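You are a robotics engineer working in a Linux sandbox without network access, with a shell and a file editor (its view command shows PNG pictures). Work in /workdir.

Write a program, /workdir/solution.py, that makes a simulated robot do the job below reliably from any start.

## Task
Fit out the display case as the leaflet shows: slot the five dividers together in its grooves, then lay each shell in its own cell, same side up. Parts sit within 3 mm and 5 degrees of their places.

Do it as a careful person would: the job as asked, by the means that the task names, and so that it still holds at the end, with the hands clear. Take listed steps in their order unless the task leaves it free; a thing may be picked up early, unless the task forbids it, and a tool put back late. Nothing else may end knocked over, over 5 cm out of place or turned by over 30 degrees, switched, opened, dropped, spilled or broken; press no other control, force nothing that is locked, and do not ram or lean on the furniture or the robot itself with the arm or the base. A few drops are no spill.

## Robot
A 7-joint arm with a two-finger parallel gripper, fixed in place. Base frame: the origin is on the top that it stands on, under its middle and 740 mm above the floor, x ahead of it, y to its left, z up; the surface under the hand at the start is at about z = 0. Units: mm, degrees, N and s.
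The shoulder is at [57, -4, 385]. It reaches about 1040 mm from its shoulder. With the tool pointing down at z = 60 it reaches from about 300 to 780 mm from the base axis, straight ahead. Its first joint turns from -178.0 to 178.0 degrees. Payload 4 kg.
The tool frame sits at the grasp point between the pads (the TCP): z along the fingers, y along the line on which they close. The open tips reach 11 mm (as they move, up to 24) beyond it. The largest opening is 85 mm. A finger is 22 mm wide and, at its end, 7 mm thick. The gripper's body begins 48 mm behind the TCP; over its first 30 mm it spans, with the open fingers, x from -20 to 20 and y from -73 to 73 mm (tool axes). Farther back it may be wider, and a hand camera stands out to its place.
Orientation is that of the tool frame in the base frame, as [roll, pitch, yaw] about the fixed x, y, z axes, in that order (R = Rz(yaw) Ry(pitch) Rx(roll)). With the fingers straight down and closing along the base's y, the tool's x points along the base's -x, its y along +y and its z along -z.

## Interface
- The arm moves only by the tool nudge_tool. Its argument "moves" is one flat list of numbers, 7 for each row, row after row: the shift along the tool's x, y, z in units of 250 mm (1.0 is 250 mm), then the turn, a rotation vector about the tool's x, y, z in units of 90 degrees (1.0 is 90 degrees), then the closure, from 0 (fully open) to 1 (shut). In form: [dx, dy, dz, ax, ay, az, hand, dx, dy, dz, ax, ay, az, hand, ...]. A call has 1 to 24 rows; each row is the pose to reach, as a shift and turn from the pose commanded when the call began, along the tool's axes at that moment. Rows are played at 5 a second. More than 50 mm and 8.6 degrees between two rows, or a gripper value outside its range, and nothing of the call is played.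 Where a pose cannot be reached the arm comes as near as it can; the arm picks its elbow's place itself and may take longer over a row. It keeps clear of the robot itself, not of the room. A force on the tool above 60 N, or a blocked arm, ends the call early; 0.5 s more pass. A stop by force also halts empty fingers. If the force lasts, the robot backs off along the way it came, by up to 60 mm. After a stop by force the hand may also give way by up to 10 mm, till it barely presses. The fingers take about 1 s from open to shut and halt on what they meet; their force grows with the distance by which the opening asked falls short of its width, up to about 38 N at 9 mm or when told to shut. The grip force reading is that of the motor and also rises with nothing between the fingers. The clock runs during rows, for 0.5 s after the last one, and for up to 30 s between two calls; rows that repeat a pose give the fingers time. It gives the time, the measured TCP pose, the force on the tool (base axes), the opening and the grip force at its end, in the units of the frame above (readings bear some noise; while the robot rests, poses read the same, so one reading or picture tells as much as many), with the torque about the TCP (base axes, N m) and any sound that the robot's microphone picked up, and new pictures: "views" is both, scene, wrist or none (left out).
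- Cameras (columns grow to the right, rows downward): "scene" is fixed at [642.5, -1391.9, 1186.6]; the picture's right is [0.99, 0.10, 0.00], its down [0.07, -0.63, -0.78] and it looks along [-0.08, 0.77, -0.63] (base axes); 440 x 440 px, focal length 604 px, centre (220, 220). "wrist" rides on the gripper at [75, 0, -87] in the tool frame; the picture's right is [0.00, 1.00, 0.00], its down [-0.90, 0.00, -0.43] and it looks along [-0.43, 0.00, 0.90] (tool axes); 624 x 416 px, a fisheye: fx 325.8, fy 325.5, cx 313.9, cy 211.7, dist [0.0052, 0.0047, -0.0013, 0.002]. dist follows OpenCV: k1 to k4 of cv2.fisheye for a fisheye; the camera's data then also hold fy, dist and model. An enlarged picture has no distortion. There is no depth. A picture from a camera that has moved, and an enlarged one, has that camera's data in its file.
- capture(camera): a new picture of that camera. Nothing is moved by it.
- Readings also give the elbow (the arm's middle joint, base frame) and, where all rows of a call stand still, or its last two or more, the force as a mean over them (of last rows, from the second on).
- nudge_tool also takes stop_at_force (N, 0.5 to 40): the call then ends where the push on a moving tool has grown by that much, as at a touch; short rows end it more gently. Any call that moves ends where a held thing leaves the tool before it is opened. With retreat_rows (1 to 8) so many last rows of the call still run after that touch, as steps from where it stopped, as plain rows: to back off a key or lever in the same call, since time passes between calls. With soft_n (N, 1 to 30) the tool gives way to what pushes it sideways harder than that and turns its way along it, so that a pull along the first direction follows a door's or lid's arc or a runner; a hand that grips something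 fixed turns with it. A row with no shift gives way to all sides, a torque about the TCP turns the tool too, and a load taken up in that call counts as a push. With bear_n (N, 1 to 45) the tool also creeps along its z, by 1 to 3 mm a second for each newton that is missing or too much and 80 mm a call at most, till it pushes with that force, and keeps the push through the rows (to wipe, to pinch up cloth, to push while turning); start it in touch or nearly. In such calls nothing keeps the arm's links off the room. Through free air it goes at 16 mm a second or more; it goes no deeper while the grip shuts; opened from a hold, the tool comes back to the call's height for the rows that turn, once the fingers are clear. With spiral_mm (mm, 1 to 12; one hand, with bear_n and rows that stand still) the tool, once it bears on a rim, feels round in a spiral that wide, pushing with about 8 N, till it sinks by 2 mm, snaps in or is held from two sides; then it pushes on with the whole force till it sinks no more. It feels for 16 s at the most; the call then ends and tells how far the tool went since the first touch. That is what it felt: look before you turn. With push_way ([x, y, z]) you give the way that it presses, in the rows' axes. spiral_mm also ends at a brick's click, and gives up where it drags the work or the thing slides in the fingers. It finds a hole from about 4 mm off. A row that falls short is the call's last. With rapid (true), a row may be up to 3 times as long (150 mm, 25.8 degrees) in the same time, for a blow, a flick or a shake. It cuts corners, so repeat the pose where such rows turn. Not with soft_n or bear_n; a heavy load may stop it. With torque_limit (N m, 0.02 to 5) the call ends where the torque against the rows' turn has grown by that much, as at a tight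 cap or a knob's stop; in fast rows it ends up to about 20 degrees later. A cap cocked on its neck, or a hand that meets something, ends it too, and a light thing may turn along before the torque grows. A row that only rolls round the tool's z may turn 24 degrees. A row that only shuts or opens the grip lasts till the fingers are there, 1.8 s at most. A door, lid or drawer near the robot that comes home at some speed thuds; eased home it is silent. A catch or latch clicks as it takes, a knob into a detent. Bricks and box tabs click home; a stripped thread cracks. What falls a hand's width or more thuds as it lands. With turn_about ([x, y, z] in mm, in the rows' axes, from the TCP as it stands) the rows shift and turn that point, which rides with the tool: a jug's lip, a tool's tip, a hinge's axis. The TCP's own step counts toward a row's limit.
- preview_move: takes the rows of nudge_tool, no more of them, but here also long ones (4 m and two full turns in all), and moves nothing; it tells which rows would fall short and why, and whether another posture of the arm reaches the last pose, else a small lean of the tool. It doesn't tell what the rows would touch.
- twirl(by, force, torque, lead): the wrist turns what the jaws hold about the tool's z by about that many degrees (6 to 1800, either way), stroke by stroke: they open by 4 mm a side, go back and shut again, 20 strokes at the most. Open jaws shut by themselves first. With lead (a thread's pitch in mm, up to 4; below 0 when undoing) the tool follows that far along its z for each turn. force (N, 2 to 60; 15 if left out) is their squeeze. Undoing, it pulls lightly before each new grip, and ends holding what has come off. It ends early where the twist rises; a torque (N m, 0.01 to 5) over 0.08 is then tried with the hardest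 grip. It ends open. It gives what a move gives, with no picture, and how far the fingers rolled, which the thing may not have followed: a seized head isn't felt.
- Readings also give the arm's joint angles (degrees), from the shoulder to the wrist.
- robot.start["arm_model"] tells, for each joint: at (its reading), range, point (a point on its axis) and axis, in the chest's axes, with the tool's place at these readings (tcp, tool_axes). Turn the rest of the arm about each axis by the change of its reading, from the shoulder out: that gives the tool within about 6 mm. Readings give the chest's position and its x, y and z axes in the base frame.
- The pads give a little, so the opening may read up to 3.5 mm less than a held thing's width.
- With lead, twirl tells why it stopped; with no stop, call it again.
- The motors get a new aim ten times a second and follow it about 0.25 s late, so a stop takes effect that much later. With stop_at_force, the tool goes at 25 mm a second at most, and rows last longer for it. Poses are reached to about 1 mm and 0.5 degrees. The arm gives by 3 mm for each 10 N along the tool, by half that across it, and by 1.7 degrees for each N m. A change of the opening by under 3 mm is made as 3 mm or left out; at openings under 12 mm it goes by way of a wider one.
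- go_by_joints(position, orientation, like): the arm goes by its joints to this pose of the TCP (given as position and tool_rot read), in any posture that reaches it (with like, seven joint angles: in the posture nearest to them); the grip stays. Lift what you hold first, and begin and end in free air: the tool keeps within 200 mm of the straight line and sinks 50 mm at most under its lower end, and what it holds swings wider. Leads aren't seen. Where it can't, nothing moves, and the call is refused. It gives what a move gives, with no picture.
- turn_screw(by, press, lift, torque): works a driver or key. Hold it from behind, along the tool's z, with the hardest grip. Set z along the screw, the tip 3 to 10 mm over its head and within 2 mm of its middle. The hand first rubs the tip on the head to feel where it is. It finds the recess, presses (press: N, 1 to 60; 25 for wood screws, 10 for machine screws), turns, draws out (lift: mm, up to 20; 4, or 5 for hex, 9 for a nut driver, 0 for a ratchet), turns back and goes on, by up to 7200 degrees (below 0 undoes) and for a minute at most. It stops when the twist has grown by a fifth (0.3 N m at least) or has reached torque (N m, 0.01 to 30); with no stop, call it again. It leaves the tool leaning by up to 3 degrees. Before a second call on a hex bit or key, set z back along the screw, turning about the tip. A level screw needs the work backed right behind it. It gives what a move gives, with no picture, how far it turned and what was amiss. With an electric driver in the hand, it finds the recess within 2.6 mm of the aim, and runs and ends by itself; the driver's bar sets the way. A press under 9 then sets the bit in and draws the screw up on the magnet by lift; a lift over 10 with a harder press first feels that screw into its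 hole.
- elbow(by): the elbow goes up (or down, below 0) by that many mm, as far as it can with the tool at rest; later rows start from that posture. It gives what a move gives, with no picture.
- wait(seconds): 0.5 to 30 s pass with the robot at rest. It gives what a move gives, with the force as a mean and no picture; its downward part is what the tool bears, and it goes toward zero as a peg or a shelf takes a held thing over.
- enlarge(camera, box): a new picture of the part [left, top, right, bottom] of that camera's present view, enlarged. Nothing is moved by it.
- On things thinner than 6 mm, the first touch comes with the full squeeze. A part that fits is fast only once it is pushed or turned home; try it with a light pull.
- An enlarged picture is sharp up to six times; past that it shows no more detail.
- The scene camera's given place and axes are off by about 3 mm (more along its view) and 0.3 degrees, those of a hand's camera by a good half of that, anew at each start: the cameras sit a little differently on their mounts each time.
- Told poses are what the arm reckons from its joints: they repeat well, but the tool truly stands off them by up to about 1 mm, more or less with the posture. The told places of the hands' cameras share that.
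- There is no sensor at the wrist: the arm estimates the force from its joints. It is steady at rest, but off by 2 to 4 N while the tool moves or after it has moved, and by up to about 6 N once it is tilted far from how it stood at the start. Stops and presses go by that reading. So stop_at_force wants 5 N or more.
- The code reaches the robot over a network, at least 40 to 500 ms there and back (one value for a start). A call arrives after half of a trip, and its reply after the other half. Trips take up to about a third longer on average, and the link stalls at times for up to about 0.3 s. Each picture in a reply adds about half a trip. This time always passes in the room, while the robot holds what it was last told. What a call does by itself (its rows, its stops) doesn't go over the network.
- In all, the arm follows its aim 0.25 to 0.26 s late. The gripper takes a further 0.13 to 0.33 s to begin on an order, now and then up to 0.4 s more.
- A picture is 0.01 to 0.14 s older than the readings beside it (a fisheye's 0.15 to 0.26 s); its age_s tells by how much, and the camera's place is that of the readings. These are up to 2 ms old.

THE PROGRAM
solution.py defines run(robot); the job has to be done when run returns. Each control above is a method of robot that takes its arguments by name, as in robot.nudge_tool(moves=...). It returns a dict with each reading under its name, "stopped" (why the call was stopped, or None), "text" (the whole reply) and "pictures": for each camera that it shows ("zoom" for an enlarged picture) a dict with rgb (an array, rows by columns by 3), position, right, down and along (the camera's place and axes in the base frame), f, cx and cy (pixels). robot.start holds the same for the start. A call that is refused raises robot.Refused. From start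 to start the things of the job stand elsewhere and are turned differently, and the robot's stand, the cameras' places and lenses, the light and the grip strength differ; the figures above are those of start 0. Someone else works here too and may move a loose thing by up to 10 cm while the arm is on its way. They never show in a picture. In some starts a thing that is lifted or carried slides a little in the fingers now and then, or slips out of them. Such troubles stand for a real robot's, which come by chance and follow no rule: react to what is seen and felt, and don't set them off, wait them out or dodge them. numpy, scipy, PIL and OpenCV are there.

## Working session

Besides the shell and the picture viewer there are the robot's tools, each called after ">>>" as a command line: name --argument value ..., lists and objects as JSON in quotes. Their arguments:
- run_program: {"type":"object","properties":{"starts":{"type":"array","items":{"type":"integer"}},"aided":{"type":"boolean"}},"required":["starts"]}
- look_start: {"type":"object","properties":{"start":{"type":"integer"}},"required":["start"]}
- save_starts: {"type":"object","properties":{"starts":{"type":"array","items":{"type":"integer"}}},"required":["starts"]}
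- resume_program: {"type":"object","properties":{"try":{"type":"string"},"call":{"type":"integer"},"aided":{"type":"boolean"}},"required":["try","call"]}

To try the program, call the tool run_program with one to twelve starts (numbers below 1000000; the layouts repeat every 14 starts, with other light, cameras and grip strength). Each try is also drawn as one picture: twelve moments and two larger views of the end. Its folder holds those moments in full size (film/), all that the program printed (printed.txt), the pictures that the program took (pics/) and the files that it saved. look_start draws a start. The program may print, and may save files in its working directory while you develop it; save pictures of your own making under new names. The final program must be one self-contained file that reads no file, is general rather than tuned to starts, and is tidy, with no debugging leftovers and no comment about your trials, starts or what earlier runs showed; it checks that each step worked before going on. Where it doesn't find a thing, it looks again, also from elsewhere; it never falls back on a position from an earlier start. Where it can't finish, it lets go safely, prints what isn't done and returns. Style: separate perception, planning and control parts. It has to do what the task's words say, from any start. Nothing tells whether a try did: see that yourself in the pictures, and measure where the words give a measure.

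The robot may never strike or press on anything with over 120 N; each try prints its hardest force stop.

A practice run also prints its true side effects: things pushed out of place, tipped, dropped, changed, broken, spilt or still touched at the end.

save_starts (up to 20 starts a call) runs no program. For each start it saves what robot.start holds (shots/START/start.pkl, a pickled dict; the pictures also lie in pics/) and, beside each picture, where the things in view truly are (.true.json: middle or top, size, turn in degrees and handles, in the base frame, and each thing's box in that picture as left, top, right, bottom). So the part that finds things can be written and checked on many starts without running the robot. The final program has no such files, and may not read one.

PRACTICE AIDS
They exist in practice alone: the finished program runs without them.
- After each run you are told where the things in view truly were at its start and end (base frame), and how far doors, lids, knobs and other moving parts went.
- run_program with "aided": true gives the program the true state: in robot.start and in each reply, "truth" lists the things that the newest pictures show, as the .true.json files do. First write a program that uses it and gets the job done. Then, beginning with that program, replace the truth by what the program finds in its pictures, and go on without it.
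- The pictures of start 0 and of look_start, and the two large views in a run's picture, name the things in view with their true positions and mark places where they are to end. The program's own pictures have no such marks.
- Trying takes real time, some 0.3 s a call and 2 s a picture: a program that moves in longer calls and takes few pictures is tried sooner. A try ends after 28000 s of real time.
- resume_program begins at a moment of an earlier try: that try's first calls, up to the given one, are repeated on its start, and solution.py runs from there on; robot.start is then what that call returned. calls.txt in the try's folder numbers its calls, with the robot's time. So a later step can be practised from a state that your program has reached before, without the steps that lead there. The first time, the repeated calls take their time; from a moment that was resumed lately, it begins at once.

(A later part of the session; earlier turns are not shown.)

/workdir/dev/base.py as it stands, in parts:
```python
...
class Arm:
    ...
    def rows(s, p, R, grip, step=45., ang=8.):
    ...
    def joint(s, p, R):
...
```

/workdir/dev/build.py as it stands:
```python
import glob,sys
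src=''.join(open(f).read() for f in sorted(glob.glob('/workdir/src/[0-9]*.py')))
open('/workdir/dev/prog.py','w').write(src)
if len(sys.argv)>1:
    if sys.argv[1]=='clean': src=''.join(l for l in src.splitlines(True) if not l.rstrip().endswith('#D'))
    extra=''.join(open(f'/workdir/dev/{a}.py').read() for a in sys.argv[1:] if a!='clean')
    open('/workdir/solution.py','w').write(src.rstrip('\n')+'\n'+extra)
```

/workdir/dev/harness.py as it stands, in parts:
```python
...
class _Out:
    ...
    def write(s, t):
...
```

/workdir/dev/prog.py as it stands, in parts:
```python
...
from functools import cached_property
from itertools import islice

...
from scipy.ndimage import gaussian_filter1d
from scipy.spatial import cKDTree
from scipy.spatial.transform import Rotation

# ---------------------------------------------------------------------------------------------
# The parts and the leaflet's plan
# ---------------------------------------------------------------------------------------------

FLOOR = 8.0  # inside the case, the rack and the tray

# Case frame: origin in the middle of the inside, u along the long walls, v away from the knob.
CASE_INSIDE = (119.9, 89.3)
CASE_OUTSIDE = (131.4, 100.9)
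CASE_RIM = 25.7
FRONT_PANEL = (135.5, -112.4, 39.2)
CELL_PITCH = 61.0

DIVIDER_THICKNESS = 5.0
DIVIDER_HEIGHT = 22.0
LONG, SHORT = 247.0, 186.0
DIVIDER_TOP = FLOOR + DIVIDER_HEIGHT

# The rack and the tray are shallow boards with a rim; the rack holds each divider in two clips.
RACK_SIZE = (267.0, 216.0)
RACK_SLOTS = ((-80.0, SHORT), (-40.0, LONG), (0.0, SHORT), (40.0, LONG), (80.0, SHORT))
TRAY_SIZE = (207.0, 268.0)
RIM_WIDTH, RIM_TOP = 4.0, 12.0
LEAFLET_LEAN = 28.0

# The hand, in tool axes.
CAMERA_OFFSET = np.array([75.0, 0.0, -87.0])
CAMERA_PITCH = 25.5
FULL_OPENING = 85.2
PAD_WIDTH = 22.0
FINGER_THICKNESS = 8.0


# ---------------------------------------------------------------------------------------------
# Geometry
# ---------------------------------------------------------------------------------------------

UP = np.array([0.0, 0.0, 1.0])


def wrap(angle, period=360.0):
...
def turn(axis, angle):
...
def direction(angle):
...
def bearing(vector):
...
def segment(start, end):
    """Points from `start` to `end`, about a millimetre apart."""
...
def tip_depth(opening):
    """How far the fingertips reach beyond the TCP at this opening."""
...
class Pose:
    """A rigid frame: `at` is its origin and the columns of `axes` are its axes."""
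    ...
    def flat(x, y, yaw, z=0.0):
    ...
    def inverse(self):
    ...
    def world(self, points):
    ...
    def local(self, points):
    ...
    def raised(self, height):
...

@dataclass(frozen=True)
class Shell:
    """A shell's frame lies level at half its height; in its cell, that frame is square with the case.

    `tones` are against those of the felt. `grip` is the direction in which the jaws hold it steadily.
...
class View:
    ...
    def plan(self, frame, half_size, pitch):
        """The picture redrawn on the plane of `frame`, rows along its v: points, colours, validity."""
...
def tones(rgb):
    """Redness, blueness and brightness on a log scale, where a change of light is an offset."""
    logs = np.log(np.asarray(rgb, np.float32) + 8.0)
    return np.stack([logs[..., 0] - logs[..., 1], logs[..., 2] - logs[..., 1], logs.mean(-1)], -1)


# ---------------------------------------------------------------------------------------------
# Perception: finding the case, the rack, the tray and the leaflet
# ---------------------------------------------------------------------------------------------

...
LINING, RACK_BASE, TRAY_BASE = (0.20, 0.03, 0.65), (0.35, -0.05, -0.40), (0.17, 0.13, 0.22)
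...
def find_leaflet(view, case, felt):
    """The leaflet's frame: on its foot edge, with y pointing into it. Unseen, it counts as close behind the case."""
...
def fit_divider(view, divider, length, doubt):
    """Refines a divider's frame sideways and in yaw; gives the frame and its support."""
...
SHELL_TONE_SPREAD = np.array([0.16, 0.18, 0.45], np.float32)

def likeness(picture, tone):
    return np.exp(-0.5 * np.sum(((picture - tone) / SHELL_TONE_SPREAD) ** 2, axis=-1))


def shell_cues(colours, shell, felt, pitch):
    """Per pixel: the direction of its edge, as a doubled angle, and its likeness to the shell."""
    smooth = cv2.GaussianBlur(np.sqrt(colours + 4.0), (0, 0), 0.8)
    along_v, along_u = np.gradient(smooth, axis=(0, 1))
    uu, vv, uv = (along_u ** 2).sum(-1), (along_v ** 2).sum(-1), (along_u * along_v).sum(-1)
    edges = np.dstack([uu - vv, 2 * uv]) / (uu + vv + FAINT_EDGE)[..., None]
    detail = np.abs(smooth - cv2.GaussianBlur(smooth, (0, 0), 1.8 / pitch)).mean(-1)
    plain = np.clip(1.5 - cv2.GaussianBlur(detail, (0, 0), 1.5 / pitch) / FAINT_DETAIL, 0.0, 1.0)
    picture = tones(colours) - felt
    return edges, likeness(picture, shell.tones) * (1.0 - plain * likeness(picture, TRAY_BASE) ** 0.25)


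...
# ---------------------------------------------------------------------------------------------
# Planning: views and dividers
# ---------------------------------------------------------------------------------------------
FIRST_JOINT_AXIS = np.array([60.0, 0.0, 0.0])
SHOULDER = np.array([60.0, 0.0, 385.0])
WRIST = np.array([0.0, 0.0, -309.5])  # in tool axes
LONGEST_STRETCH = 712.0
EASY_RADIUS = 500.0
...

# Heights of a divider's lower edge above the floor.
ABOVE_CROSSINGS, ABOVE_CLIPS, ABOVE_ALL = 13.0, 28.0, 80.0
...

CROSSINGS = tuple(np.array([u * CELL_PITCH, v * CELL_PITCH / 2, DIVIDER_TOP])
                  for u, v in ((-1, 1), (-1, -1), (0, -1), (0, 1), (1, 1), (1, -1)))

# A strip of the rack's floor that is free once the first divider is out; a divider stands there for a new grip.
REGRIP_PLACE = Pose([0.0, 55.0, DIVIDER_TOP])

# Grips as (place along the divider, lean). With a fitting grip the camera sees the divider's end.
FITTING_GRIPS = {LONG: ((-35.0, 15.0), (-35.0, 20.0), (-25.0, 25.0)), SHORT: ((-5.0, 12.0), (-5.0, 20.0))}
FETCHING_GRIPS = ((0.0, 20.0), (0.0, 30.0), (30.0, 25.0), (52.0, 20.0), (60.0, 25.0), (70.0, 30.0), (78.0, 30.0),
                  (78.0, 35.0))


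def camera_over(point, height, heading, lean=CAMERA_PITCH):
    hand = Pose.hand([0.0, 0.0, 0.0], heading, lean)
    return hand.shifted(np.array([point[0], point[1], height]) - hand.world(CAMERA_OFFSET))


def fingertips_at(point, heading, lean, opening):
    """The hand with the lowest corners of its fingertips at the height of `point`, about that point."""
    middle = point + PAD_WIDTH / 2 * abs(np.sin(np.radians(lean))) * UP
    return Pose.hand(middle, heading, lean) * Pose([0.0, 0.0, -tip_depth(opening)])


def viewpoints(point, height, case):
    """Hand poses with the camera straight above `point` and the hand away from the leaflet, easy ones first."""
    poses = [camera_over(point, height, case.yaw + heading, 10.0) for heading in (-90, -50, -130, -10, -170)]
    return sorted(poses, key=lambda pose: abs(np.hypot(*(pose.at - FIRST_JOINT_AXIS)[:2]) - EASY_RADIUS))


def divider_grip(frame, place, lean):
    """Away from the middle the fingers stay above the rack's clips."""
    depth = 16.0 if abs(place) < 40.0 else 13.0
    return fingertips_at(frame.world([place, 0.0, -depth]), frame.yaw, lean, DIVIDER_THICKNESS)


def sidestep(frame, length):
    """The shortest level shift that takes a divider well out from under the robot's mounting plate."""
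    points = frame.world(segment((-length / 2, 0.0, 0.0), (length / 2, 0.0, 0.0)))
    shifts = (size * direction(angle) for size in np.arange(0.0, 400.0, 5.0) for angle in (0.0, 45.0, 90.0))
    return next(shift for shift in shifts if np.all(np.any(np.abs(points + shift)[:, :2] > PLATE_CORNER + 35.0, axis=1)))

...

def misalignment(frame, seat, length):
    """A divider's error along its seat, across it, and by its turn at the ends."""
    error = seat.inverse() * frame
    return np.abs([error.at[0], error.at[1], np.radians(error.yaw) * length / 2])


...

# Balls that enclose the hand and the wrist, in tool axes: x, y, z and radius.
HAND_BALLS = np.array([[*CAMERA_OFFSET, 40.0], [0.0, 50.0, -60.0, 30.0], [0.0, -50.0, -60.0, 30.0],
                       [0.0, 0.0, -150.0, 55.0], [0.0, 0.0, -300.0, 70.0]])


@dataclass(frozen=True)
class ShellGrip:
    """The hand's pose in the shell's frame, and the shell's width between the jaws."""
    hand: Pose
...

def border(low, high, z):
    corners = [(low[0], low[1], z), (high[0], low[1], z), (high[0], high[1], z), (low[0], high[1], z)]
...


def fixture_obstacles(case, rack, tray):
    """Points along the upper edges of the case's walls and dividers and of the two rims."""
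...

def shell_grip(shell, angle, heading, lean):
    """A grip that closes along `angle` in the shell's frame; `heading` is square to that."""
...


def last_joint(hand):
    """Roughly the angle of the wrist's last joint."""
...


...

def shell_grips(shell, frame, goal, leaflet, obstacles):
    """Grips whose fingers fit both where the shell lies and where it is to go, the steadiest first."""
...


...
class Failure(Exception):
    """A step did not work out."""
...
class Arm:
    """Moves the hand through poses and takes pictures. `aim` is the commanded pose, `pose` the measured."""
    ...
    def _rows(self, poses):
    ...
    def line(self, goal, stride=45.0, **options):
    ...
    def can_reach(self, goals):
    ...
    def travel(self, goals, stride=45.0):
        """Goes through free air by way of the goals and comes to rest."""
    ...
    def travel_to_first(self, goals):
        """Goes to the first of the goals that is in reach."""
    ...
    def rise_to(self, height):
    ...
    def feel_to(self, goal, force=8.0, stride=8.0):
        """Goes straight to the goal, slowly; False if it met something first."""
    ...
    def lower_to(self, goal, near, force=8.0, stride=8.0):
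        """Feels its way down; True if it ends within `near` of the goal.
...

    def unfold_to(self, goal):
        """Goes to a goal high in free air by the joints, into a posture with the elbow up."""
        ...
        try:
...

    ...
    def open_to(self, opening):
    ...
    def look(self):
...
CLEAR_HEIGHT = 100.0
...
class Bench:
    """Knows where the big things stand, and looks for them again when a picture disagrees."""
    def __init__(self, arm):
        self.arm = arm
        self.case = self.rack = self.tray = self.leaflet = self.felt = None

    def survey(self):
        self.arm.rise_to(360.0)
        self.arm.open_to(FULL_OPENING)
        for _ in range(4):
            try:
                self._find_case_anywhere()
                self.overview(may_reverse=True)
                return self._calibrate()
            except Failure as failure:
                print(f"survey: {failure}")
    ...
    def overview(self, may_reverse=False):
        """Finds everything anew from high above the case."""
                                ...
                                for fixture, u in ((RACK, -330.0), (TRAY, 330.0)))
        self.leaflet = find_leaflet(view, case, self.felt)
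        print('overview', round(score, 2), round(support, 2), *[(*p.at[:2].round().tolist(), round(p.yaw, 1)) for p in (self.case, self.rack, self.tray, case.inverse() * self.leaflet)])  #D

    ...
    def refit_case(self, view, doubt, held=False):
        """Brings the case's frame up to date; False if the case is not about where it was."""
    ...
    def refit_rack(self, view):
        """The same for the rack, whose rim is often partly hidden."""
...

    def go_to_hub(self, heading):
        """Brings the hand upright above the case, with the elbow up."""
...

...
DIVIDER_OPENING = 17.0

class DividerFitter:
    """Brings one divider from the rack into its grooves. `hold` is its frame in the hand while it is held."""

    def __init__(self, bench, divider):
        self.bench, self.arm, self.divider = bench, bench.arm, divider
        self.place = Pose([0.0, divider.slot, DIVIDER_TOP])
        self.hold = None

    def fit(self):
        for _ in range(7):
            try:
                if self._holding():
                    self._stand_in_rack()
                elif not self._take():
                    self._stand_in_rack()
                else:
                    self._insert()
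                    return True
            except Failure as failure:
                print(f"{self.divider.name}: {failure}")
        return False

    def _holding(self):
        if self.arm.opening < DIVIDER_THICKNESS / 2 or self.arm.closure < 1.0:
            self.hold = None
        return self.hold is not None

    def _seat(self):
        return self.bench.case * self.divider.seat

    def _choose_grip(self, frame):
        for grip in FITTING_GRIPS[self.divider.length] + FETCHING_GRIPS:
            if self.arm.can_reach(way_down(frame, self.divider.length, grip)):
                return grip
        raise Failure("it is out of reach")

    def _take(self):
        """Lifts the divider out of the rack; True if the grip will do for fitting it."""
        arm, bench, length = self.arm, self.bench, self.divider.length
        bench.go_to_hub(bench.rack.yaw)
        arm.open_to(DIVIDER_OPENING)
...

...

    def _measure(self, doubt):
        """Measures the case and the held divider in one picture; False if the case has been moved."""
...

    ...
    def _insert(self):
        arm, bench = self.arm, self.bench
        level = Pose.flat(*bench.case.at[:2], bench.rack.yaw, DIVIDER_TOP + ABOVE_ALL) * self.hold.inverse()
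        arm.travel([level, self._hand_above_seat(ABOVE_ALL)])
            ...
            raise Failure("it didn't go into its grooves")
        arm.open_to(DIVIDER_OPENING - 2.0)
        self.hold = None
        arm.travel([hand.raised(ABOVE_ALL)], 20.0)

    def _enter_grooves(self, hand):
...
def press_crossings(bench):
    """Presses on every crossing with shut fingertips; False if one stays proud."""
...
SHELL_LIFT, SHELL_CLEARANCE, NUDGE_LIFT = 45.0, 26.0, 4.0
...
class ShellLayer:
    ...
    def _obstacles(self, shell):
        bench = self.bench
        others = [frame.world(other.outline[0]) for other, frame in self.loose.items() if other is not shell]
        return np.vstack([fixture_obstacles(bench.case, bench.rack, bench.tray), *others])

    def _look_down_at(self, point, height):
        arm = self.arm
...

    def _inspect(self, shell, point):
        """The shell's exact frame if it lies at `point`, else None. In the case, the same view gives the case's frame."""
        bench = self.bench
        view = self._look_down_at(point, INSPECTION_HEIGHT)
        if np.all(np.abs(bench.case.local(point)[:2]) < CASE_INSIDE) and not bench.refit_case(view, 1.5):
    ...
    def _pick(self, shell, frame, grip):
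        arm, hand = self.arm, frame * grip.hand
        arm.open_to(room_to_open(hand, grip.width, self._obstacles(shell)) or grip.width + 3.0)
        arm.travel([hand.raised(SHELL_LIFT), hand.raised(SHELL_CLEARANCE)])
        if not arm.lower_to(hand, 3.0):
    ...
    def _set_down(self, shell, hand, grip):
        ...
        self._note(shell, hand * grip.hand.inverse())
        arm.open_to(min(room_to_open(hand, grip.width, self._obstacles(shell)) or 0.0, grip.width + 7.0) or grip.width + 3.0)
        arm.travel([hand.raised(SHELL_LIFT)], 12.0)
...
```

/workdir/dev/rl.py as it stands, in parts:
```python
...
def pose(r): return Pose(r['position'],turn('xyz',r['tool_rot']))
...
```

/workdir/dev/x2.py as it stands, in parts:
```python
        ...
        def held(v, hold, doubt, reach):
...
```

```bash
cd /workdir; rm -rf dev/src_020; cp -r src dev/src_020
python3 - <<'E'
import re
def sub(f,a,b,n=1):
    p=f'/workdir/src/{f}'; t=open(p).read(); assert a in t,(f,a); open(p,'w').write(t.replace(a,b) if n==0 else t.replace(a,b,n))
def cut(f,a,b,new):
    p=f'/workdir/src/{f}'; t=open(p).read(); i=t.index(a); j=t.index(b,i) if b else len(t); open(p,'w').write(t[:i]+new+t[j:])
sub('10_head.py','RACK_SIZE = (267.0, 216.0)','RACK_SIZE = (270.5, 219.5)')
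sub('10_head.py','from itertools import islice','from itertools import islice, product')
sub('10_head.py','from scipy.spatial import cKDTree','from scipy.optimize import differential_evolution\nfrom scipy.spatial import cKDTree')
sub('10_head.py','''FRONT_PANEL = (135.5, -112.4, 39.2)
''','''FRONT_PANEL = (135.5, -112.4, 39.2)  # half its length, v of its face, its top
''')
sub('10_head.py','''TRAY_SIZE = (207.0, 268.0)
''','''CLIP_SIZE, CLIP_PLACE = (30.0, 5.0, 8.0), (75.0, 5.4)
TRAY_SIZE = (207.0, 268.0)
''')
sub('10_head.py','''PAD_WIDTH = 22.0
FINGER_THICKNESS = 8.0
''','''PAD_WIDTH = 22.0
# A finger's pad, its backing and its knuckle: distance from the tip, half width and thickness.
FINGER_PARTS = ((-1.0, PAD_WIDTH / 2, 7.5), (6.5, 7.0, 13.3), (38.0, 14.0, 30.0))

PLATE_CORNER, PLATE_TOP = np.array([120.0, 220.0]), 97.0  # the robot's mounting plate, which may overhang the rack
''')
sub('20_view.py','''logs.mean(-1)], -1)
''','''logs.mean(-1)], -1)


def likeness(picture, tone, spread):
    return np.exp(-0.5 * np.sum(((picture - tone) / spread) ** 2, axis=-1))
''')
cut('28_shell.py','def likeness','def shell_cues','')
sub('28_shell.py','''    picture = tones(colours) - felt
    return edges, likeness(picture, shell.tones) * (1.0 - plain * likeness(picture, TRAY_BASE) ** 0.25)''',
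'''    own, tray = (likeness(tones(colours) - felt, tone, SHELL_TONE_SPREAD) for tone in (shell.tones, TRAY_BASE))
    return edges, own * (1.0 - plain * tray ** 0.25)''')

open('/workdir/src/11_blocks.py','w').write('''# ---------------------------------------------------------------------------------------------
# The dividers, and the things on the table as blocks
# ---------------------------------------------------------------------------------------------

@dataclass(frozen=True)
class Block:
    """A box whose frame lies in the middle of its top, with x along it. `pale` blocks are of the dividers' wood."""
    frame: Pose
    size: tuple
    pale: bool = True

    @property
    def corners(self):
        return self.frame.world(np.array(list(product((-0.5, 0.5), (-0.5, 0.5), (-1.0, 0.0)))) * self.size)

    @property
    def top(self):
        """Points along both edges and the middle of the top."""
        lines = [segment(*np.array([[-0.5, y, 0.0], [0.5, y, 0.0]]) * self.size) for y in (-0.5, 0.0, 0.5)]
        return self.frame.world(np.vstack(lines))


@dataclass(frozen=True)
class Divider:
    """A divider's slot in the rack and its seat in the case. Its own frame is that of its block."""
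    name: str
    length: float
    slot: Pose
    seat: Pose

    def block(self, frame):
        return Block(frame, (self.length, DIVIDER_THICKNESS, DIVIDER_HEIGHT))

    @property
    def notches(self):
        """Middles of the notches: a long divider has them in its upper half, a short one in its lower."""
        steps, depth = ((-1.0, 0.0, 1.0), 0.25) if self.length == LONG else ((-0.5, 0.5), 0.75)
        return np.array([[step * CELL_PITCH, 0.0, -depth * DIVIDER_HEIGHT] for step in steps])

    @property
    def hover(self):
        """Height above the seat at which it just clears the walls, and the long dividers if it is short."""
        return (CASE_RIM if self.length == LONG else DIVIDER_TOP) - FLOOR + 3.0


def standing(u, v, yaw=0.0):
    return Pose.flat(u, v, yaw, DIVIDER_TOP)


DIVIDERS = (
    Divider("back long divider", LONG, standing(0.0, 40.0), standing(0.0, CELL_PITCH / 2)),
    Divider("front long divider", LONG, standing(0.0, -40.0), standing(0.0, -CELL_PITCH / 2)),
    Divider("left short divider", SHORT, standing(0.0, 80.0), standing(-CELL_PITCH, 0.0, 90.0)),
    Divider("middle short divider", SHORT, standing(0.0, 0.0), standing(0.0, 0.0, 90.0)),
    Divider("right short divider", SHORT, standing(0.0, -80.0), standing(CELL_PITCH, 0.0, 90.0)))


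def walls(frame, outside, width, top, pale):
    """Four blocks that bound a rectangle with the half sizes `outside`."""
    sides = ((0.0, *outside), (180.0, *outside), (90.0, *outside[::-1]), (-90.0, *outside[::-1]))
    return [Block(frame * Pose.flat(0.0, 0.0, yaw) * Pose([0.0, out - width / 2, top]), (2 * half, width, top), pale)
            for yaw, half, out in sides]


def fixed_blocks(case, rack, tray):
    """The case with its panel and knob, the rack's clips and the two rims."""
    half, face, top = FRONT_PANEL
    back = -CASE_OUTSIDE[1]
    blocks = walls(case, CASE_OUTSIDE, CASE_OUTSIDE[0] - CASE_INSIDE[0], CASE_RIM, False)
    blocks += [Block(case * Pose([0.0, (face + back) / 2, top]), (2 * half, back - face, top), False),
               Block(case * Pose.flat(0.0, face - 11.0, 90.0, 28.0), (22.0, 14.0, 14.0))]
    blocks += [Block(rack * Pose([i * CLIP_PLACE[0], slot + j * CLIP_PLACE[1], FLOOR + CLIP_SIZE[2]]), CLIP_SIZE)
               for (slot, _), i, j in product(RACK_SLOTS, (-1, 1), (-1, 1))]
    for frame, size in ((rack, RACK_SIZE), (tray, TRAY_SIZE)):
        blocks += walls(frame, np.divide(size, 2), RIM_WIDTH, RIM_TOP, True)
    return blocks


''')

open('/workdir/src/27_stray.py','w').write('''

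# ---------------------------------------------------------------------------------------------
# Perception: a divider that has fallen or been moved
# ---------------------------------------------------------------------------------------------

DIVIDER_TONES, DIVIDER_TONE_SPREAD = (0.29, -0.21, 0.75), (0.10, 0.10, 0.55)
STRAY_LEVEL = 15.0
MOUNTING_PLATE = Block(Pose([0.0, 0.0, PLATE_TOP]), (*2 * PLATE_CORNER, 21.0), False)


class WoodMap:
    """A view redrawn on a level plane in millimetre steps: 1 for pale wood, -1 for none, 0 where it can't tell."""

    def __init__(self, view, plane, half_size, felt, leaflet, known):
        self.plane, self.eye, self.middle = plane, plane.local(view.camera.at), np.round(half_size)
        points, colours, valid = view.plan(plane, half_size, 1.0)
        wood = np.clip(3.0 * likeness(tones(colours) - felt, DIVIDER_TONES, DIVIDER_TONE_SPREAD) - 1.0, -1.0, 1.0)
        self.values = (wood * valid * (leaflet.local(points)[..., 1] < 0.0)).astype(np.float32)
        for block in [MOUNTING_PLATE, *known]:
            shape = cv2.fillConvexPoly(np.zeros(valid.shape, np.uint8), self.outline(block).round().astype(np.int32), 1)
            covered = cv2.dilate(shape, np.ones((5, 5))) > 0
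            self.values[covered] = self.values[covered].clip(0.0, 0.0 if block.pale else 1.0)
        self.running_sum = np.cumsum(self.values, axis=0)

    def places(self, points):
        """Columns and rows at which these points show."""
        rays = self.plane.local(points) - self.eye
        return (self.eye[:2] - rays[:, :2] * self.eye[2] / rays[:, 2:] + self.middle).astype(np.float32)

    def outline(self, block):
        return cv2.convexHull(self.places(block.corners))[:, 0]

    def total(self, block):
        """Sum of the values within the block's outline."""
        corners = self.outline(block)
        sides = np.roll(corners, -1, axis=0) - corners
        points = corners[:, None] + sides[:, None] * np.arange(0.005, 1.0, 0.01, dtype=np.float32)[:, None]
        sums = cv2.remap(self.running_sum, points[..., 0], points[..., 1] - 0.5, cv2.INTER_LINEAR,
                         borderMode=cv2.BORDER_REPLICATE)
        return float(-sums.mean(axis=1) @ sides[:, 0])


def find_bar(wood, length, span):
    """The level frame of the best bar of unexplained wood within `span` of the map's middle; None if there is none."""
    half = np.array([span + length / 2, span + DIVIDER_HEIGHT]).astype(int)
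    best, frame = 1.2 * length, None
    for yaw in np.arange(-90.0, 90.0, 1.5):
        spin = turn("z", yaw)[:2, :2]
        turned = cv2.warpAffine(wood.values, np.column_stack([spin, wood.middle - spin @ half]),
                                tuple(map(int, 2 * half + 1)), flags=cv2.INTER_LINEAR | cv2.WARP_INVERSE_MAP)
        for width in (7, 21):
            sums = cv2.matchTemplate(turned, np.ones((width, int(length) | 1), np.float32), cv2.TM_CCORR)
            _, total, _, place = cv2.minMaxLoc(sums)
            if total > best:
                at = spin @ (place - np.array(sums.shape[::-1]) // 2)
                best, frame = total, wood.plane * Pose.flat(*at, yaw)
    return frame


def fit_stray(maps, divider):
    """The divider's frame, in any posture, from maps that lie along it; None if they don't show it."""
    def frame_at(values):
        return maps[0].plane * Pose(values[:3], turn("ZYX", values[3:])) * Pose([0.0, 0.0, DIVIDER_HEIGHT / 2])

    def misfit(values):
        block = divider.block(frame_at(values))
        return -sum(wood.total(block) for wood in maps)

    bounds = [(-30, 30), (-16, 16), (1.0 - STRAY_LEVEL, 55.0 - STRAY_LEVEL), (-5, 5), (-18, 18), (-120, 120)]
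    result = differential_evolution(misfit, bounds, tol=1e-3, seed=0, polish=False)
    frame = frame_at(result.x)
    print('   stray', result.x.round(1), [round(wood.total(divider.block(frame)) / divider.length, 1) for wood in maps], result.nfev)  #D
    if sorted(wood.total(divider.block(frame)) for wood in maps)[-2] < 1.2 * divider.length:
        return None
    if is_upright(frame):
        return frame
    overturned = frame * Pose([0.0, 0.0, -DIVIDER_HEIGHT], turn("x", 180.0))
    shifted = [side * Pose([shift, 0.0, 0.0]) for side in (frame, overturned) for shift in np.arange(-12.0, 12.1)]
    print('   notches', np.reshape([notch_evidence(maps, divider, each) for each in shifted], (2, -1)).max(1).round(), np.argmax([notch_evidence(maps, divider, each) for each in shifted]) % 25 - 12)  #D
    return max(shifted, key=lambda each: notch_evidence(maps, divider, each))


def notch_evidence(maps, divider, frame):
    """How much less wood the maps show at the notches of a flat divider than next to them."""
    def wood_at(points):
        return sum(wood.total(Block(frame * Pose(point + 4.0 * UP), (4.0, 0.0, 8.0))) for wood in maps for point in points)

    beside = np.array([7.0, 0.0, 0.0])
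    return (wood_at(divider.notches + beside) + wood_at(divider.notches - beside)) / 2 - wood_at(divider.notches)


def is_upright(frame):
    return abs(frame.axes[2, 1]) < np.sqrt(0.5)
''')

# planning
cut('40_plan.py','LONGEST_STRETCH = 712.0','# Heights of a divider','''EASY_STRETCH = (275.0, 712.0)  # from the shoulder to the wrist
EASY_RADIUS = 500.0

# Balls that enclose the hand and the wrist, in tool axes: x, y, z and radius.
HAND_BALLS = np.array([[*CAMERA_OFFSET, 40.0], [0.0, 50.0, -60.0, 30.0], [0.0, -50.0, -60.0, 30.0],
                       [0.0, 0.0, -150.0, 55.0], [0.0, 0.0, -300.0, 70.0]])


def camera_over(point, height, heading, lean=CAMERA_PITCH):
    hand = Pose.hand([0.0, 0.0, 0.0], heading, lean)
    return hand.shifted(np.array([point[0], point[1], height]) - hand.world(CAMERA_OFFSET))


def fingertips_at(point, heading, lean, opening):
    """The hand with the lowest corners of its fingertips at the height of `point`, about that point."""
    middle = point + PAD_WIDTH / 2 * abs(np.sin(np.radians(lean))) * UP
    return Pose.hand(middle, heading, lean) * Pose([0.0, 0.0, -tip_depth(opening)])


def viewpoints(point, height, case):
    """Hand poses with the camera straight above `point` and the hand away from the leaflet, easy ones first."""
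    poses = [camera_over(point, height, case.yaw + heading, 10.0) for heading in (-90, -50, -130, -10, -170)]
    return sorted(poses, key=lambda pose: abs(np.hypot(*(pose.at - FIRST_JOINT_AXIS)[:2]) - EASY_RADIUS))


def last_joint(hand):
    """Roughly the angle of the wrist's last joint."""
    return wrap(180.0 - bearing(hand.at - FIRST_JOINT_AXIS) + hand.heading)


def is_comfortable(hand):
    """True while the elbow is neither stretched nor folded, so that the hand follows its aim."""
    return EASY_STRETCH[0] < np.linalg.norm(hand.world(WRIST) - SHOULDER) < EASY_STRETCH[1]


def clear_of_leaflet(hand, leaflet):
    return np.all(leaflet.local(hand.world(HAND_BALLS[:, :3]))[:, 1] + HAND_BALLS[:, 3] < 0.0)


def finger_clearance(hand, opening, obstacles):
    """Least gap between the open fingers and the obstacle points that they reach below."""
    x, y, z = hand.local(obstacles).T
    gaps = [np.maximum(np.abs(x) - half_width, np.abs(np.abs(y) - (opening + thickness) / 2) - thickness / 2)
            [tip_depth(opening) - z > start] for start, half_width, thickness in FINGER_PARTS]
    return np.min(np.concatenate(gaps), initial=20.0)


def room_to_open(hand, width, obstacles):
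    """An opening that shares the room about a thing between both sides of the fingers; None if there is too little."""
    for gap in (8.0, 5.0, 3.5, 2.5, 1.75, 1.0):
        if finger_clearance(hand, width + 2 * gap, obstacles) > 0.5 * (gap - 1.0):
            return width + 2 * gap
    return None


# ---------------------------------------------------------------------------------------------
# Planning: dividers
# ---------------------------------------------------------------------------------------------

''')
sub('40_plan.py','# Planning: views and dividers','# Planning: the hand')
cut('40_plan.py','\n\n@dataclass(frozen=True)\nclass Divider:','def misalignment','''
CROSSINGS = tuple(np.array([u * CELL_PITCH, v * CELL_PITCH / 2, DIVIDER_TOP])
                  for u, v in ((-1, 1), (-1, -1), (0, -1), (0, 1), (1, 1), (1, -1)))

# On the table before the case a divider stands for a new grip.
REGRIP_PLACE = Pose([0.0, -185.0, DIVIDER_HEIGHT])

# Grips as (place along the divider, lean). With a fitting grip the camera sees the divider's end.
FITTING_GRIPS = {LONG: ((-35.0, 15.0), (-35.0, 20.0), (-25.0, 25.0)), SHORT: ((-5.0, 12.0), (-5.0, 20.0))}
FETCHING_GRIPS = ((0.0, 20.0), (0.0, 30.0), (30.0, 25.0), (52.0, 20.0), (60.0, 25.0), (70.0, 30.0), (78.0, 30.0),
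                  (78.0, 35.0))

# A flat divider is laid on the front panel with one end jutting out, and taken there by its faces.
OVERHANG, SIDE_GRIP_ELEVATION = 42.0, 28.0

END_FOR_END = Pose.flat(0.0, 0.0, 180.0)
MIDDLE = Pose([0.0, 0.0, -DIVIDER_HEIGHT / 2])


def divider_grip(frame, place, lean):
    """Away from the middle the fingers stay above the rack's clips."""
    depth = 16.0 if abs(place) < 40.0 else 13.0
    return fingertips_at(frame.world([place, 0.0, -depth]), frame.yaw, lean, DIVIDER_THICKNESS)


def sidestep(frame, length):
    """The shortest level shift that takes a divider well out from under the robot's mounting plate."""
    points = frame.world(segment((-length / 2, 0.0, 0.0), (length / 2, 0.0, 0.0)))
    shifts = (size * direction(angle) for size in np.arange(0.0, 400.0, 5.0) for angle in (0.0, 45.0, 90.0))
    return next(shift for shift in shifts if np.all(np.any(np.abs(points + shift)[:, :2] > PLATE_CORNER + 35.0, axis=1)))


def way_down(hand, frame, length):
    """Hand poses from high above a divider down to `hand`; backward, they lift it out."""
    aside = hand.shifted(sidestep(frame, length))
    return [aside.raised(ABOVE_ALL), aside.raised(ABOVE_CLIPS + 6.0), hand.raised(ABOVE_CLIPS), hand]


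def squared_in_jaws(hold):
    """A divider's frame in the hand once the jaws have pressed flat on its faces or on its edges."""
    middle = hold * MIDDLE
    along = middle.axes[:, 0] * [1, 0, 1]
    along /= np.linalg.norm(along)
    across = np.array([[0.0, 1.0, 0.0], np.cross(along, [0.0, 1.0, 0.0])])
    face = max([*across, *-across], key=lambda axis: axis @ middle.axes[:, 1])
    return Pose(middle.at * [1, 0, 1], np.column_stack([along, face, np.cross(along, face)])) * MIDDLE.inverse()


def stray_grips(frame, length, leaflet, obstacles):
    """Grips from above on a divider in any posture, as (hand, opening), the best first."""
    centre_line = Pose((frame * MIDDLE).at, turn("ZY", [frame.yaw, -np.degrees(np.arcsin(frame.axes[2, 0]))]))
    width, height = np.abs(centre_line.axes.T @ frame.axes)[1:, 1:] @ (DIVIDER_THICKNESS, DIVIDER_HEIGHT)
    depth = 3.0 if is_upright(frame) else height / 2 + 3.0
    places = sorted(np.arange(14.0 - length / 2, length / 2 - 13.0, 6.0), key=abs)
    for least_gap, lean, place in product((5.0, 1.75), (0.0, 15.0, 30.0), places):
        grip = fingertips_at(np.array([place, 0.0, -depth]), 0.0, lean, width)
        for hand in sorted((centre_line * grip, centre_line * END_FOR_END * grip), key=lambda h: abs(last_joint(h))):
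            if is_comfortable(hand) and clear_of_leaflet(hand, leaflet):
                opening = room_to_open(hand, width, obstacles)
                if opening and opening >= width + 2 * least_gap:
                    yield hand, opening


def on_panel(case, length, end):
    """A flat divider's frame on the front panel, with its top to the front and x toward the jutting `end` (1 or -1)."""
    half, face, top = FRONT_PANEL
    middle = [end * (half + OVERHANG - length / 2), (face - CASE_OUTSIDE[1]) / 2, top + DIVIDER_THICKNESS / 2]
    return case * Pose(middle, turn("x", 90.0) @ turn("z", 90.0 - 90.0 * end)) * MIDDLE.inverse()


def side_grip(frame, length, heading):
    """The hand that comes from the front, slanting, to take the jutting end of a divider on the panel.

    Also gives the divider's frame once the jaws have rolled it to that slant.
    """
    slant = -SIDE_GRIP_ELEVATION * np.sign(frame.axes[2, 1])
    rolled = (frame * MIDDLE * Pose(np.zeros(3), turn("x", slant)) * MIDDLE.inverse()).raised(4.0)
    return rolled * fingertips_at(np.array([length / 2 - 16.0, 0.0, -19.0]), heading, 0.0, DIVIDER_THICKNESS), rolled


def level_hands(place, hold):
    """Hand poses that point down and put a held divider at `place`, one way round or the other."""
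    hands = [side * hold.inverse() for side in (place, place * END_FOR_END)]
    return [hand for hand in hands if hand.axes[2, 2] < 0.0]


''')
cut('40_plan.py','''
# Balls that enclose the hand and the wrist, in tool axes: x, y, z and radius.
HAND_BALLS = np.array([[*CAMERA_OFFSET, 40.0], [0.0, 50.0, -60.0, 30.0], [0.0, -50.0, -60.0, 30.0],
                       [0.0, 0.0, -150.0, 55.0], [0.0, 0.0, -300.0, 70.0]])


@dataclass(frozen=True)
class ShellGrip''','\n\n@dataclass(frozen=True)\nclass ShellGrip','')
cut('40_plan.py','def border(','def shell_grip(','')
p='/workdir/src/40_plan.py'; t=open(p).read(); i=t.rindex('def last_joint'); j=t.index('def shell_grips'); open(p,'w').write(t[:i]+t[j:])

# bench
sub('60_bench.py','''        self.case = self.rack = self.tray = self.leaflet = self.felt = None
''','''        self.case = self.rack = self.tray = self.leaflet = self.felt = None
        self.racked, self.seated = set(DIVIDERS), set()

    def blocks(self):
        return (fixed_blocks(self.case, self.rack, self.tray)
                + [divider.block(self.rack * divider.slot) for divider in self.racked]
                + [divider.block(self.case * divider.seat) for divider in self.seated])

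    def obstacles(self):
        return np.vstack([block.top for block in self.blocks()])
''')
sub('60_bench.py','''        self.leaflet = find_leaflet(view, case, self.felt)
''','''        self.refit_rack(view)
        self.leaflet = find_leaflet(view, case, self.felt)
''')
sub('60_bench.py','''    def go_to_hub(self, heading):''','''    def look_down_at(self, point, height):
        self.arm.rise_to(CLEAR_HEIGHT - 25.0)
        self.arm.travel_to_first(viewpoints(point, height, self.case))
        return self.arm.look()

    def find_stray(self, divider, near):
        """The frame of a divider that lies about `near`, or else about the rack, the case or the table before it."""
        def wood_map(point, height, plane, half_size):
            return WoodMap(self.look_down_at(point, height), plane, half_size, self.felt, self.leaflet, self.blocks())

        self.overview()
        for centre in (near, self.rack.at, self.case.at, self.case.world(REGRIP_PLACE.at)):
            bar = find_bar(wood_map(centre, 400.0, Pose([*centre[:2], STRAY_LEVEL]), (300.0, 300.0)), divider.length, 150.0)
            print('   bar', centre.round(), bar and (bar.at.round(), round(bar.yaw)))  #D
            if bar is None:
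                continue
            middle = bar.shifted(sidestep(bar, 0.0))
            frame = fit_stray([wood_map(middle.world([0.0, side, 0.0]), 300.0, bar, (divider.length / 2 + 50.0, 60.0))
                               for side in (-90.0, 0.0, 90.0)], divider)
            if frame is not None:
                return frame
        raise Failure("it is nowhere to be seen")

    def go_to_hub(self, heading):''')

# shells
cut('80_shells.py','    def _look_down_at(self','    def _inspect(','')
sub('80_shells.py','self._look_down_at','bench.look_down_at',0)
sub('80_shells.py','''        bench = self.bench
        others = [frame.world(other.outline[0]) for other, frame in self.loose.items() if other is not shell]
        return np.vstack([fixture_obstacles(bench.case, bench.rack, bench.tray), *others])''','''        others = [frame.world(other.outline[0]) for other, frame in self.loose.items() if other is not shell]
        return np.vstack([self.bench.obstacles(), *others])''')
sub('80_shells.py','fixture_obstacles(bench.case, bench.rack, bench.tray)','bench.obstacles()')
sub('80_shells.py','or grip.width + 3.0)\n        arm.travel([hand.raised(SHELL_LIFT), hand','or grip.width + 2.0)\n        arm.travel([hand.raised(SHELL_LIFT), hand')
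sub('80_shells.py','arm.open_to(min(room_to_open(hand, grip.width, self._obstacles(shell)) or 0.0, grip.width + 7.0) or grip.width + 3.0)','arm.open_to(min(room_to_open(hand, grip.width, self._obstacles(shell)) or grip.width + 2.0, grip.width + 7.0))')

cut('70_dividers.py','class DividerFitter','    def _measure(','''class DividerFitter:
    """Brings one divider from the rack into its grooves.

    It is in the hand (`hold` is its frame there), astray (about `lost_at`), on the table (`stood`) or in the rack.
    """

    def __init__(self, bench, divider):
        self.bench, self.arm, self.divider = bench, bench.arm, divider
        self.hold = self.lost_at = self.stood = None

    def fit(self):
        for _ in range(16):
            try:
                if self._holding():
                    self._set_on_table()
                elif self.lost_at is not None:
                    self._fetch_stray()
                elif self._take():
                    self._insert()
            except Failure as failure:
                print(f"{self.divider.name}: {failure}")
            if self.divider in self.bench.seated:
                return True
        return False

    def _holding(self):
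        if self.hold is not None and self.arm.opening < DIVIDER_THICKNESS / 2:
            self._lose((self.arm.pose * self.hold).at)
        return self.hold is not None

    def _lose(self, point):
        self.hold, self.lost_at = None, point
        self.bench.racked.discard(self.divider)

    def _grip(self, frame):
        self.arm.open_to(0.0)
        self.hold, self.lost_at = squared_in_jaws(self.arm.pose.inverse() * frame), None
        self.bench.racked.discard(self.divider)

    def _let_go(self, gap):
        """Opens the jaws and rises. Until it is seen or known to stand, the divider counts as astray."""
        self._lose((self.arm.pose * self.hold).at)
        self.arm.open_to(self.arm.opening + 2 * gap)
        self.arm.travel([self.arm.aim.raised(ABOVE_ALL)], 20.0)

    def _lift(self, way):
        self.arm.travel(way[2:3], 10.0)
        self.arm.travel(way[1::-1], 25.0)
        if not self._holding():
            raise Failure("the fingers missed it")

    def _seat(self):
        return self.bench.case * self.divider.seat

    def _place(self):
        return self.stood or self.bench.rack * self.divider.slot

    def _way_down(self, frame, grip):
        return way_down(divider_grip(frame, *grip), frame, self.divider.length)

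    def _choose_grip(self):
        grips = FITTING_GRIPS[self.divider.length] + FETCHING_GRIPS
        for grip in sorted(grips, key=lambda each: not is_comfortable(divider_grip(self._place(), *each))):
            if self.arm.can_reach(self._way_down(self._place(), grip)):
                return grip
        raise Failure("it is out of reach")

    def _take(self):
        """Lifts the divider from where it stands; True if the grip will do for fitting it."""
        arm, bench, length = self.arm, self.bench, self.divider.length
        bench.go_to_hub(self._place().yaw)
        arm.open_to(DIVIDER_OPENING)
        grip = self._choose_grip()
        print('DIVIDER', self.divider.name, grip, sidestep(self._place(), length).round())  #D
        arm.travel(self._way_down(self._place(), grip)[:1])
        view = arm.look()
        if not (self.stood or bench.refit_rack(view)):
            bench.go_to_hub(bench.rack.yaw)
            bench.overview()
            raise Failure("the rack is not where it was")
        frame, support = fit_divider(view, self._place(), length, 2.0)
        way = self._way_down(frame, grip)
        if support > 0.5:
            arm.travel(way[1:3])
            frame, support = fit_divider(arm.look(), frame, length, 1.5)
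        print('   seen', (self._place().inverse() * frame).at.round(1), round(support, 2), arm.joints)  #D
        way = self._way_down(frame, grip)
        if support > 0.5 and arm.line(way[2]) and arm.lower_to(way[3], 2.0):
            self._grip(frame)
            self._lift(way)
            return grip in FITTING_GRIPS[length]
        self._lose(frame.at)
        if arm.aim.at[2] < way[1].at[2]:
            arm.travel(way[2::-1], 25.0)
        raise Failure("it doesn't stand where it did")

    def _fetch_stray(self):
        """Looks for the divider and takes it by its faces, unless it has fallen into its own grooves."""
        arm, bench, length = self.arm, self.bench, self.divider.length
        bench.go_to_hub(bench.case.yaw - 90.0)
        arm.open_to(FULL_OPENING)
        frame = bench.find_stray(self.divider, self.lost_at)
        self.lost_at = frame.at
        print('STRAY', (frame * MIDDLE).at.round(1), round(frame.yaw, 1), frame.axes[2].round(2))  #D
        if is_in_grooves(frame, self._seat(), length):
            return bench.seated.add(self.divider)
        bench.go_to_hub(bench.case.yaw - 90.0)
        for hand, opening in islice(stray_grips(frame, length, bench.leaflet, bench.obstacles()), 40):
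            way = way_down(hand, frame, length)
            if arm.can_reach(way):
                break
        else:
            raise Failure("the fingers can't get at it")
        print('   stray grip', frame.local(hand.at).round(), round(opening, 1))  #D
        arm.open_to(opening)
        arm.travel(way[:3])
        if not arm.touch_down(hand, 8.0):
            arm.travel(way[2::-1], 25.0)
            raise Failure("the fingers met something on their way down")
        self._grip(frame)
        print('   stray gripped', arm.opening, arm.force, (arm.pose.at - hand.at).round(1))  #D
        self._lift(way)
        if (arm.opening < 2 * DIVIDER_THICKNESS) != is_upright(frame):
            self._lay_flat()
        elif not is_upright(frame):
            self._turn_upright()

    def _carry_to(self, hand):
        """Brings the held divider to the hand pose `hand` by way of the middle, and lowers it till it rests."""
        arm = self.arm
        arm.rise_to(CLEAR_HEIGHT + 10.0)
        above = hand.raised(CLEAR_HEIGHT + 10.0 - hand.at[2])
        middle = arm.aim.shifted((self.bench.case.world([0.0, -60.0, 0.0]) - (arm.aim * self.hold).at) * [1, 1, 0])
        arm.travel([middle, above] if abs(wrap(arm.aim.heading - hand.heading)) > 40.0 else [above])
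        if not self.bench.refit_case(arm.look(), 2.0):
            self.bench.overview()
            raise Failure("the case is not where it was")
        arm.travel([hand.raised(15.0)])
        if not arm.touch_down(hand.raised(-6.0), 18.0, 0.0):
            raise Failure("it met something on its way down")
        print('   rested', (arm.pose.at - hand.at).round(1), arm.force)  #D

    def _set_on_table(self):
        """Sets the held divider down before the case; it stands if it is held by its faces."""
        arm, place = self.arm, self.bench.case * REGRIP_PLACE
        by_faces = abs(self.hold.axes[1, 1]) > 0.5
        if not by_faces:
            return self._lay_flat()
        self._carry_to(min(level_hands(place, self.hold), key=lambda hand: abs(wrap(hand.heading - arm.aim.heading))))
        self._let_go(6.0)
        self.stood, self.lost_at = place, None

    def _lay_flat(self):
        """Lets it go slanting just above the table, so that it comes to lie flat however it is held."""
        arm = self.arm
        place = self.bench.case.world(REGRIP_PLACE.at * [1, 1, 0])
        along = (arm.aim * self.hold).axes[:, 0]
        raise Failure("todo")

    def _turn_upright(self):
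        """Lays the flat divider on the front panel and takes it again from the front, by its faces."""
        arm, bench, length = self.arm, self.bench, self.divider.length
        for end, heading in product((1, -1), (0.0, 180.0)):
            frame = on_panel(bench.case, length, end)
            hand, rolled = side_grip(frame, length, heading)
            way = [Pose.hand(hand.at + 100.0 * UP, hand.heading), hand * Pose([0.0, 0.0, -50.0])]
            if arm.can_reach(way + [hand]):
                break
        else:
            raise Failure("the front panel is out of reach")
        print('   panel', end, heading)  #D
        self._carry_to(level_hands(frame, self.hold)[0])
        self._let_go(5.0)
        arm.open_to(32.0)
        arm.travel(way)
        if not arm.feel_to(hand):
            arm.travel(way[::-1])
            raise Failure("the fingers met something at the front panel")
        self._grip(rolled)
        print('   side gripped', arm.opening, arm.force, arm.joints)  #D
        arm.travel([hand.raised(30.0)], 10.0)
        arm.travel(way[:1])

''')
sub('70_dividers.py','''        arm.open_to(DIVIDER_OPENING - 2.0)
        self.hold = None
        arm.travel([hand.raised(ABOVE_ALL)], 20.0)
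''','''        self._let_go(5.0)
        frame, support = fit_divider(arm.look(), self._seat(), self.divider.length, 1.0)
        print('   seated', round(support, 2), misalignment(frame, self._seat(), self.divider.length).round(2))  #D
        if support < 0.5 or not is_in_grooves(frame, self._seat(), self.divider.length):
            raise Failure("it hasn't stayed in its grooves")
        bench.seated.add(self.divider)
''')
sub('70_dividers.py','''        level = Pose.flat(*bench.case.at[:2], bench.rack.yaw, DIVIDER_TOP + ABOVE_ALL)''','''        level = Pose.flat(*bench.case.at[:2], self._place().yaw, DIVIDER_TOP + ABOVE_ALL)''')
sub('40_plan.py','''np.radians(error.yaw) * length / 2])
''','''np.radians(wrap(error.yaw, 180.0)) * length / 2])


def is_in_grooves(frame, seat, length):
    """True if both ends of the divider are in its grooves, though a short one may still ride on the crossings."""
    along, across, ends = misalignment(frame, seat, length)
    highest = seat.local(frame.world([[-length / 2, 0.0, 0.0], [length / 2, 0.0, 0.0]]))[:, 2].max()
    return is_upright(frame) and along < 8.0 and across + ends < 3.0 and highest < ABOVE_CROSSINGS + 1.0
''')
sub('50_arm.py','''    def unfold_to(self, goal):''','''    def touch_down(self, goal, near, gap=1.2):
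        """Feels its way down, and stays `gap` above what it touches; True if it ends within `near` of the goal."""
        arrived = self.lower_to(goal, near, stride=4.0)
        if self.pose.at[2] > goal.at[2] + 0.7:
            self.line(self.aim.raised(self.pose.at[2] + gap - self.aim.at[2]))
        return arrived

    def unfold_to(self, goal):''')
E
cd dev; python3 build.py; python3 -c "
from prog import *
c=Pose([0,0,0])
for end in (1,-1):
    f=on_panel(c,LONG,end); print(f.at.round(1),f.axes.round(1).T.tolist())
    for hd in (0,180):
        h,r=side_grip(f,LONG,hd); print('  ',h.at.round(1),h.axes.round(2).T.tolist(),h.heading, squared_in_jaws(h.inverse()*r).at.round(1))
"
```

```text
[  54.  -117.6   41.7] [[1.0, 0.0, 0.0], [0.0, 0.0, 1.0], [0.0, -1.0, 0.0]]
   [ 161.5 -121.7   53.7] [[-1.0, 0.0, 0.0], [0.0, 0.47, 0.88], [0.0, 0.88, -0.47]] 0.0 [107.5   0.    6. ]
   [ 161.5 -121.7   53.7] [[1.0, -0.0, -0.0], [-0.0, -0.47, -0.88], [0.0, 0.88, -0.47]] -180.0 [-107.5    0.     6. ]
[ -54.  -117.6   41.7] [[-1.0, 0.0, 0.0], [-0.0, -0.0, -1.0], [0.0, -1.0, 0.0]]
   [-161.5 -121.7   53.7] [[1.0, -0.0, -0.0], [-0.0, -0.47, -0.88], [-0.0, 0.88, -0.47]] -180.0 [107.5   0.    6. ]
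   [-161.5 -121.7   53.7] [[-1.0, 0.0, 0.0], [0.0, 0.47, 0.88], [-0.0, 0.88, -0.47]] -2.842170943040401e-14 [-107.5    0.     6. ]
```

```bash
cd /workdir; cat > dev/ed.py <<'E'
def sub(f,a,b,n=1):
    p=f'/workdir/src/{f}'; t=open(p).read(); assert a in t,(f,a); open(p,'w').write(t.replace(a,b) if n==0 else t.replace(a,b,n))
def cut(f,a,b,new):
    p=f'/workdir/src/{f}'; t=open(p).read(); i=t.index(a); j=t.index(b,i) if b else len(t); open(p,'w').write(t[:i]+new+t[j:])
E
cd dev; python3 - <<'E'
from ed import *
sub('40_plan.py','''END_FOR_END = Pose.flat(0.0, 0.0, 180.0)
MIDDLE = Pose([0.0, 0.0, -DIVIDER_HEIGHT / 2])

''','')
sub('11_blocks.py','''def standing(u, v, yaw=0.0):''','''MIDDLE = Pose([0.0, 0.0, -DIVIDER_HEIGHT / 2])
END_FOR_END = Pose.flat(0.0, 0.0, 180.0)


def rolled(frame, angle):
    """A divider's frame after it has rolled about its centre line."""
    return frame * MIDDLE * Pose(np.zeros(3), turn("x", angle)) * MIDDLE.inverse()


def is_upright(frame):
    return abs(frame.axes[2, 1]) < np.sqrt(0.5)


def standing(u, v, yaw=0.0):''')
cut('27_stray.py','\n\ndef is_upright',None,'')
sub('27_stray.py','''    overturned = frame * Pose([0.0, 0.0, -DIVIDER_HEIGHT], turn("x", 180.0))
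''','')
sub('27_stray.py','(frame, overturned)','(frame, rolled(frame, 180.0))')
sub('27_stray.py','* Pose([0.0, 0.0, DIVIDER_HEIGHT / 2])','* MIDDLE.inverse()')
cut('40_plan.py','    slant = -SIDE','\n\ndef level_hands','''    slanted = rolled(frame, -SIDE_GRIP_ELEVATION * np.sign(frame.axes[2, 1])).raised(4.0)
    return slanted * fingertips_at(np.array([length / 2 - 16.0, 0.0, -19.0]), heading, 0.0, DIVIDER_THICKNESS), slanted
''')
sub('70_dividers.py','''                if self._holding():
                    self._set_on_table()''','''                if self._holding():
                    self._put_down()''')
sub('70_dividers.py','''        self._lift(way)
        if (arm.opening < 2 * DIVIDER_THICKNESS) != is_upright(frame):
            self._lay_flat()
        elif not is_upright(frame):
            self._turn_upright()
''','''        self._lift(way)

    def _put_down(self):
        """Puts the held divider where it can be taken with a better grip."""
        by_faces = abs(self.hold.axes[1, 1]) > 0.5
        if by_faces != (self.arm.opening < 2 * DIVIDER_THICKNESS):
            self._lay_flat()
        elif by_faces:
            self._stand_on_table()
        else:
            self._turn_upright()
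''')
cut('70_dividers.py','    def _set_on_table','    def _turn_upright','''    def _stand_on_table(self):
        place = self.bench.case * REGRIP_PLACE
        self._carry_to(min(level_hands(place, self.hold), key=lambda hand: abs(last_joint(hand))))
        self._let_go(6.0)
        self.stood, self.lost_at = place, None

    def _lay_flat(self):
        """For a divider that has rolled in the jaws: let go slanting, it comes to lie flat however it is held."""
        places = [rolled(self.bench.case * REGRIP_PLACE, roll) for roll in (35.0, 125.0)]
        self._carry_to(min((hand for place in places for hand in level_hands(place, self.hold)), key=lambda h: h.axes[2, 2]))
        self._let_go(15.0)

''')
sub('70_dividers.py','hand, rolled = side_grip','hand, slanted = side_grip')
sub('70_dividers.py','self._grip(rolled)','self._grip(slanted)')
E
cat > drop.py <<'E'

import zlib
SEED = 1
_rng = None; _armed = [None]; _done = set()
_insert0 = DividerFitter._insert
def _insert1(self):
    if self.divider not in _done:
        _done.add(self.divider); _armed[0] = _rng.random()
    return _insert0(self)
DividerFitter._insert = _insert1
_follow0 = Arm.follow
def _follow1(self, poses, **o):
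    if _armed[0] is not None:
        r = int(_armed[0] * (len(poses) - 1)); _armed[0] = None
        if r > 18: _follow0(self, poses[:r - 10]); poses = poses[r - 10:]; r = 10
        part = (poses + [poses[-1]] * 4)[:r + 4]; rows = np.array(self._rows(part)).reshape(-1, 7); rows[r:, 6] = 0.8
        self.robot.nudge_tool(moves=rows.ravel().tolist(), views="none"); self.aim = part[-1]
        _follow0(self, [self.aim] * 3); print('DROP row', r, 'of', len(poses), self.pose.at)
        return False
    return _follow0(self, poses, **o)
Arm.follow = _follow1
_find0 = Bench.find_stray
def _find1(self, divider, near):
    f = _find0(self, divider, near)
    for n, k, r in self.arm.robot.log[::-1]:
        if n == 'capture' and 'truth' in r:
            t = min((t for t in r['truth'] if 'divider' in t['name']), key=lambda t: np.linalg.norm(t['centre'] - (f * MIDDLE).at))
            print('TRUE', t['centre'], t['yaw'], t['tilt'], t['foot_top_z']); break
    return f
Bench.find_stray = _find1
def _run(robot):
    global _rng
    _rng = np.random.default_rng(SEED + zlib.crc32(robot.start['pictures']['scene']['rgb'].tobytes()))
    bench = Bench(Arm(robot)); bench.survey()
    for d in DIVIDERS:
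        if not DividerFitter(bench, d).fit(): return print('not done', d.name)
    print('done', press_crossings(bench)); bench.arm.rise_to(300)
E
python3 build.py harness drop; python3 -m pyflakes prog.py 2>/dev/null
```

```text
(no output)
```

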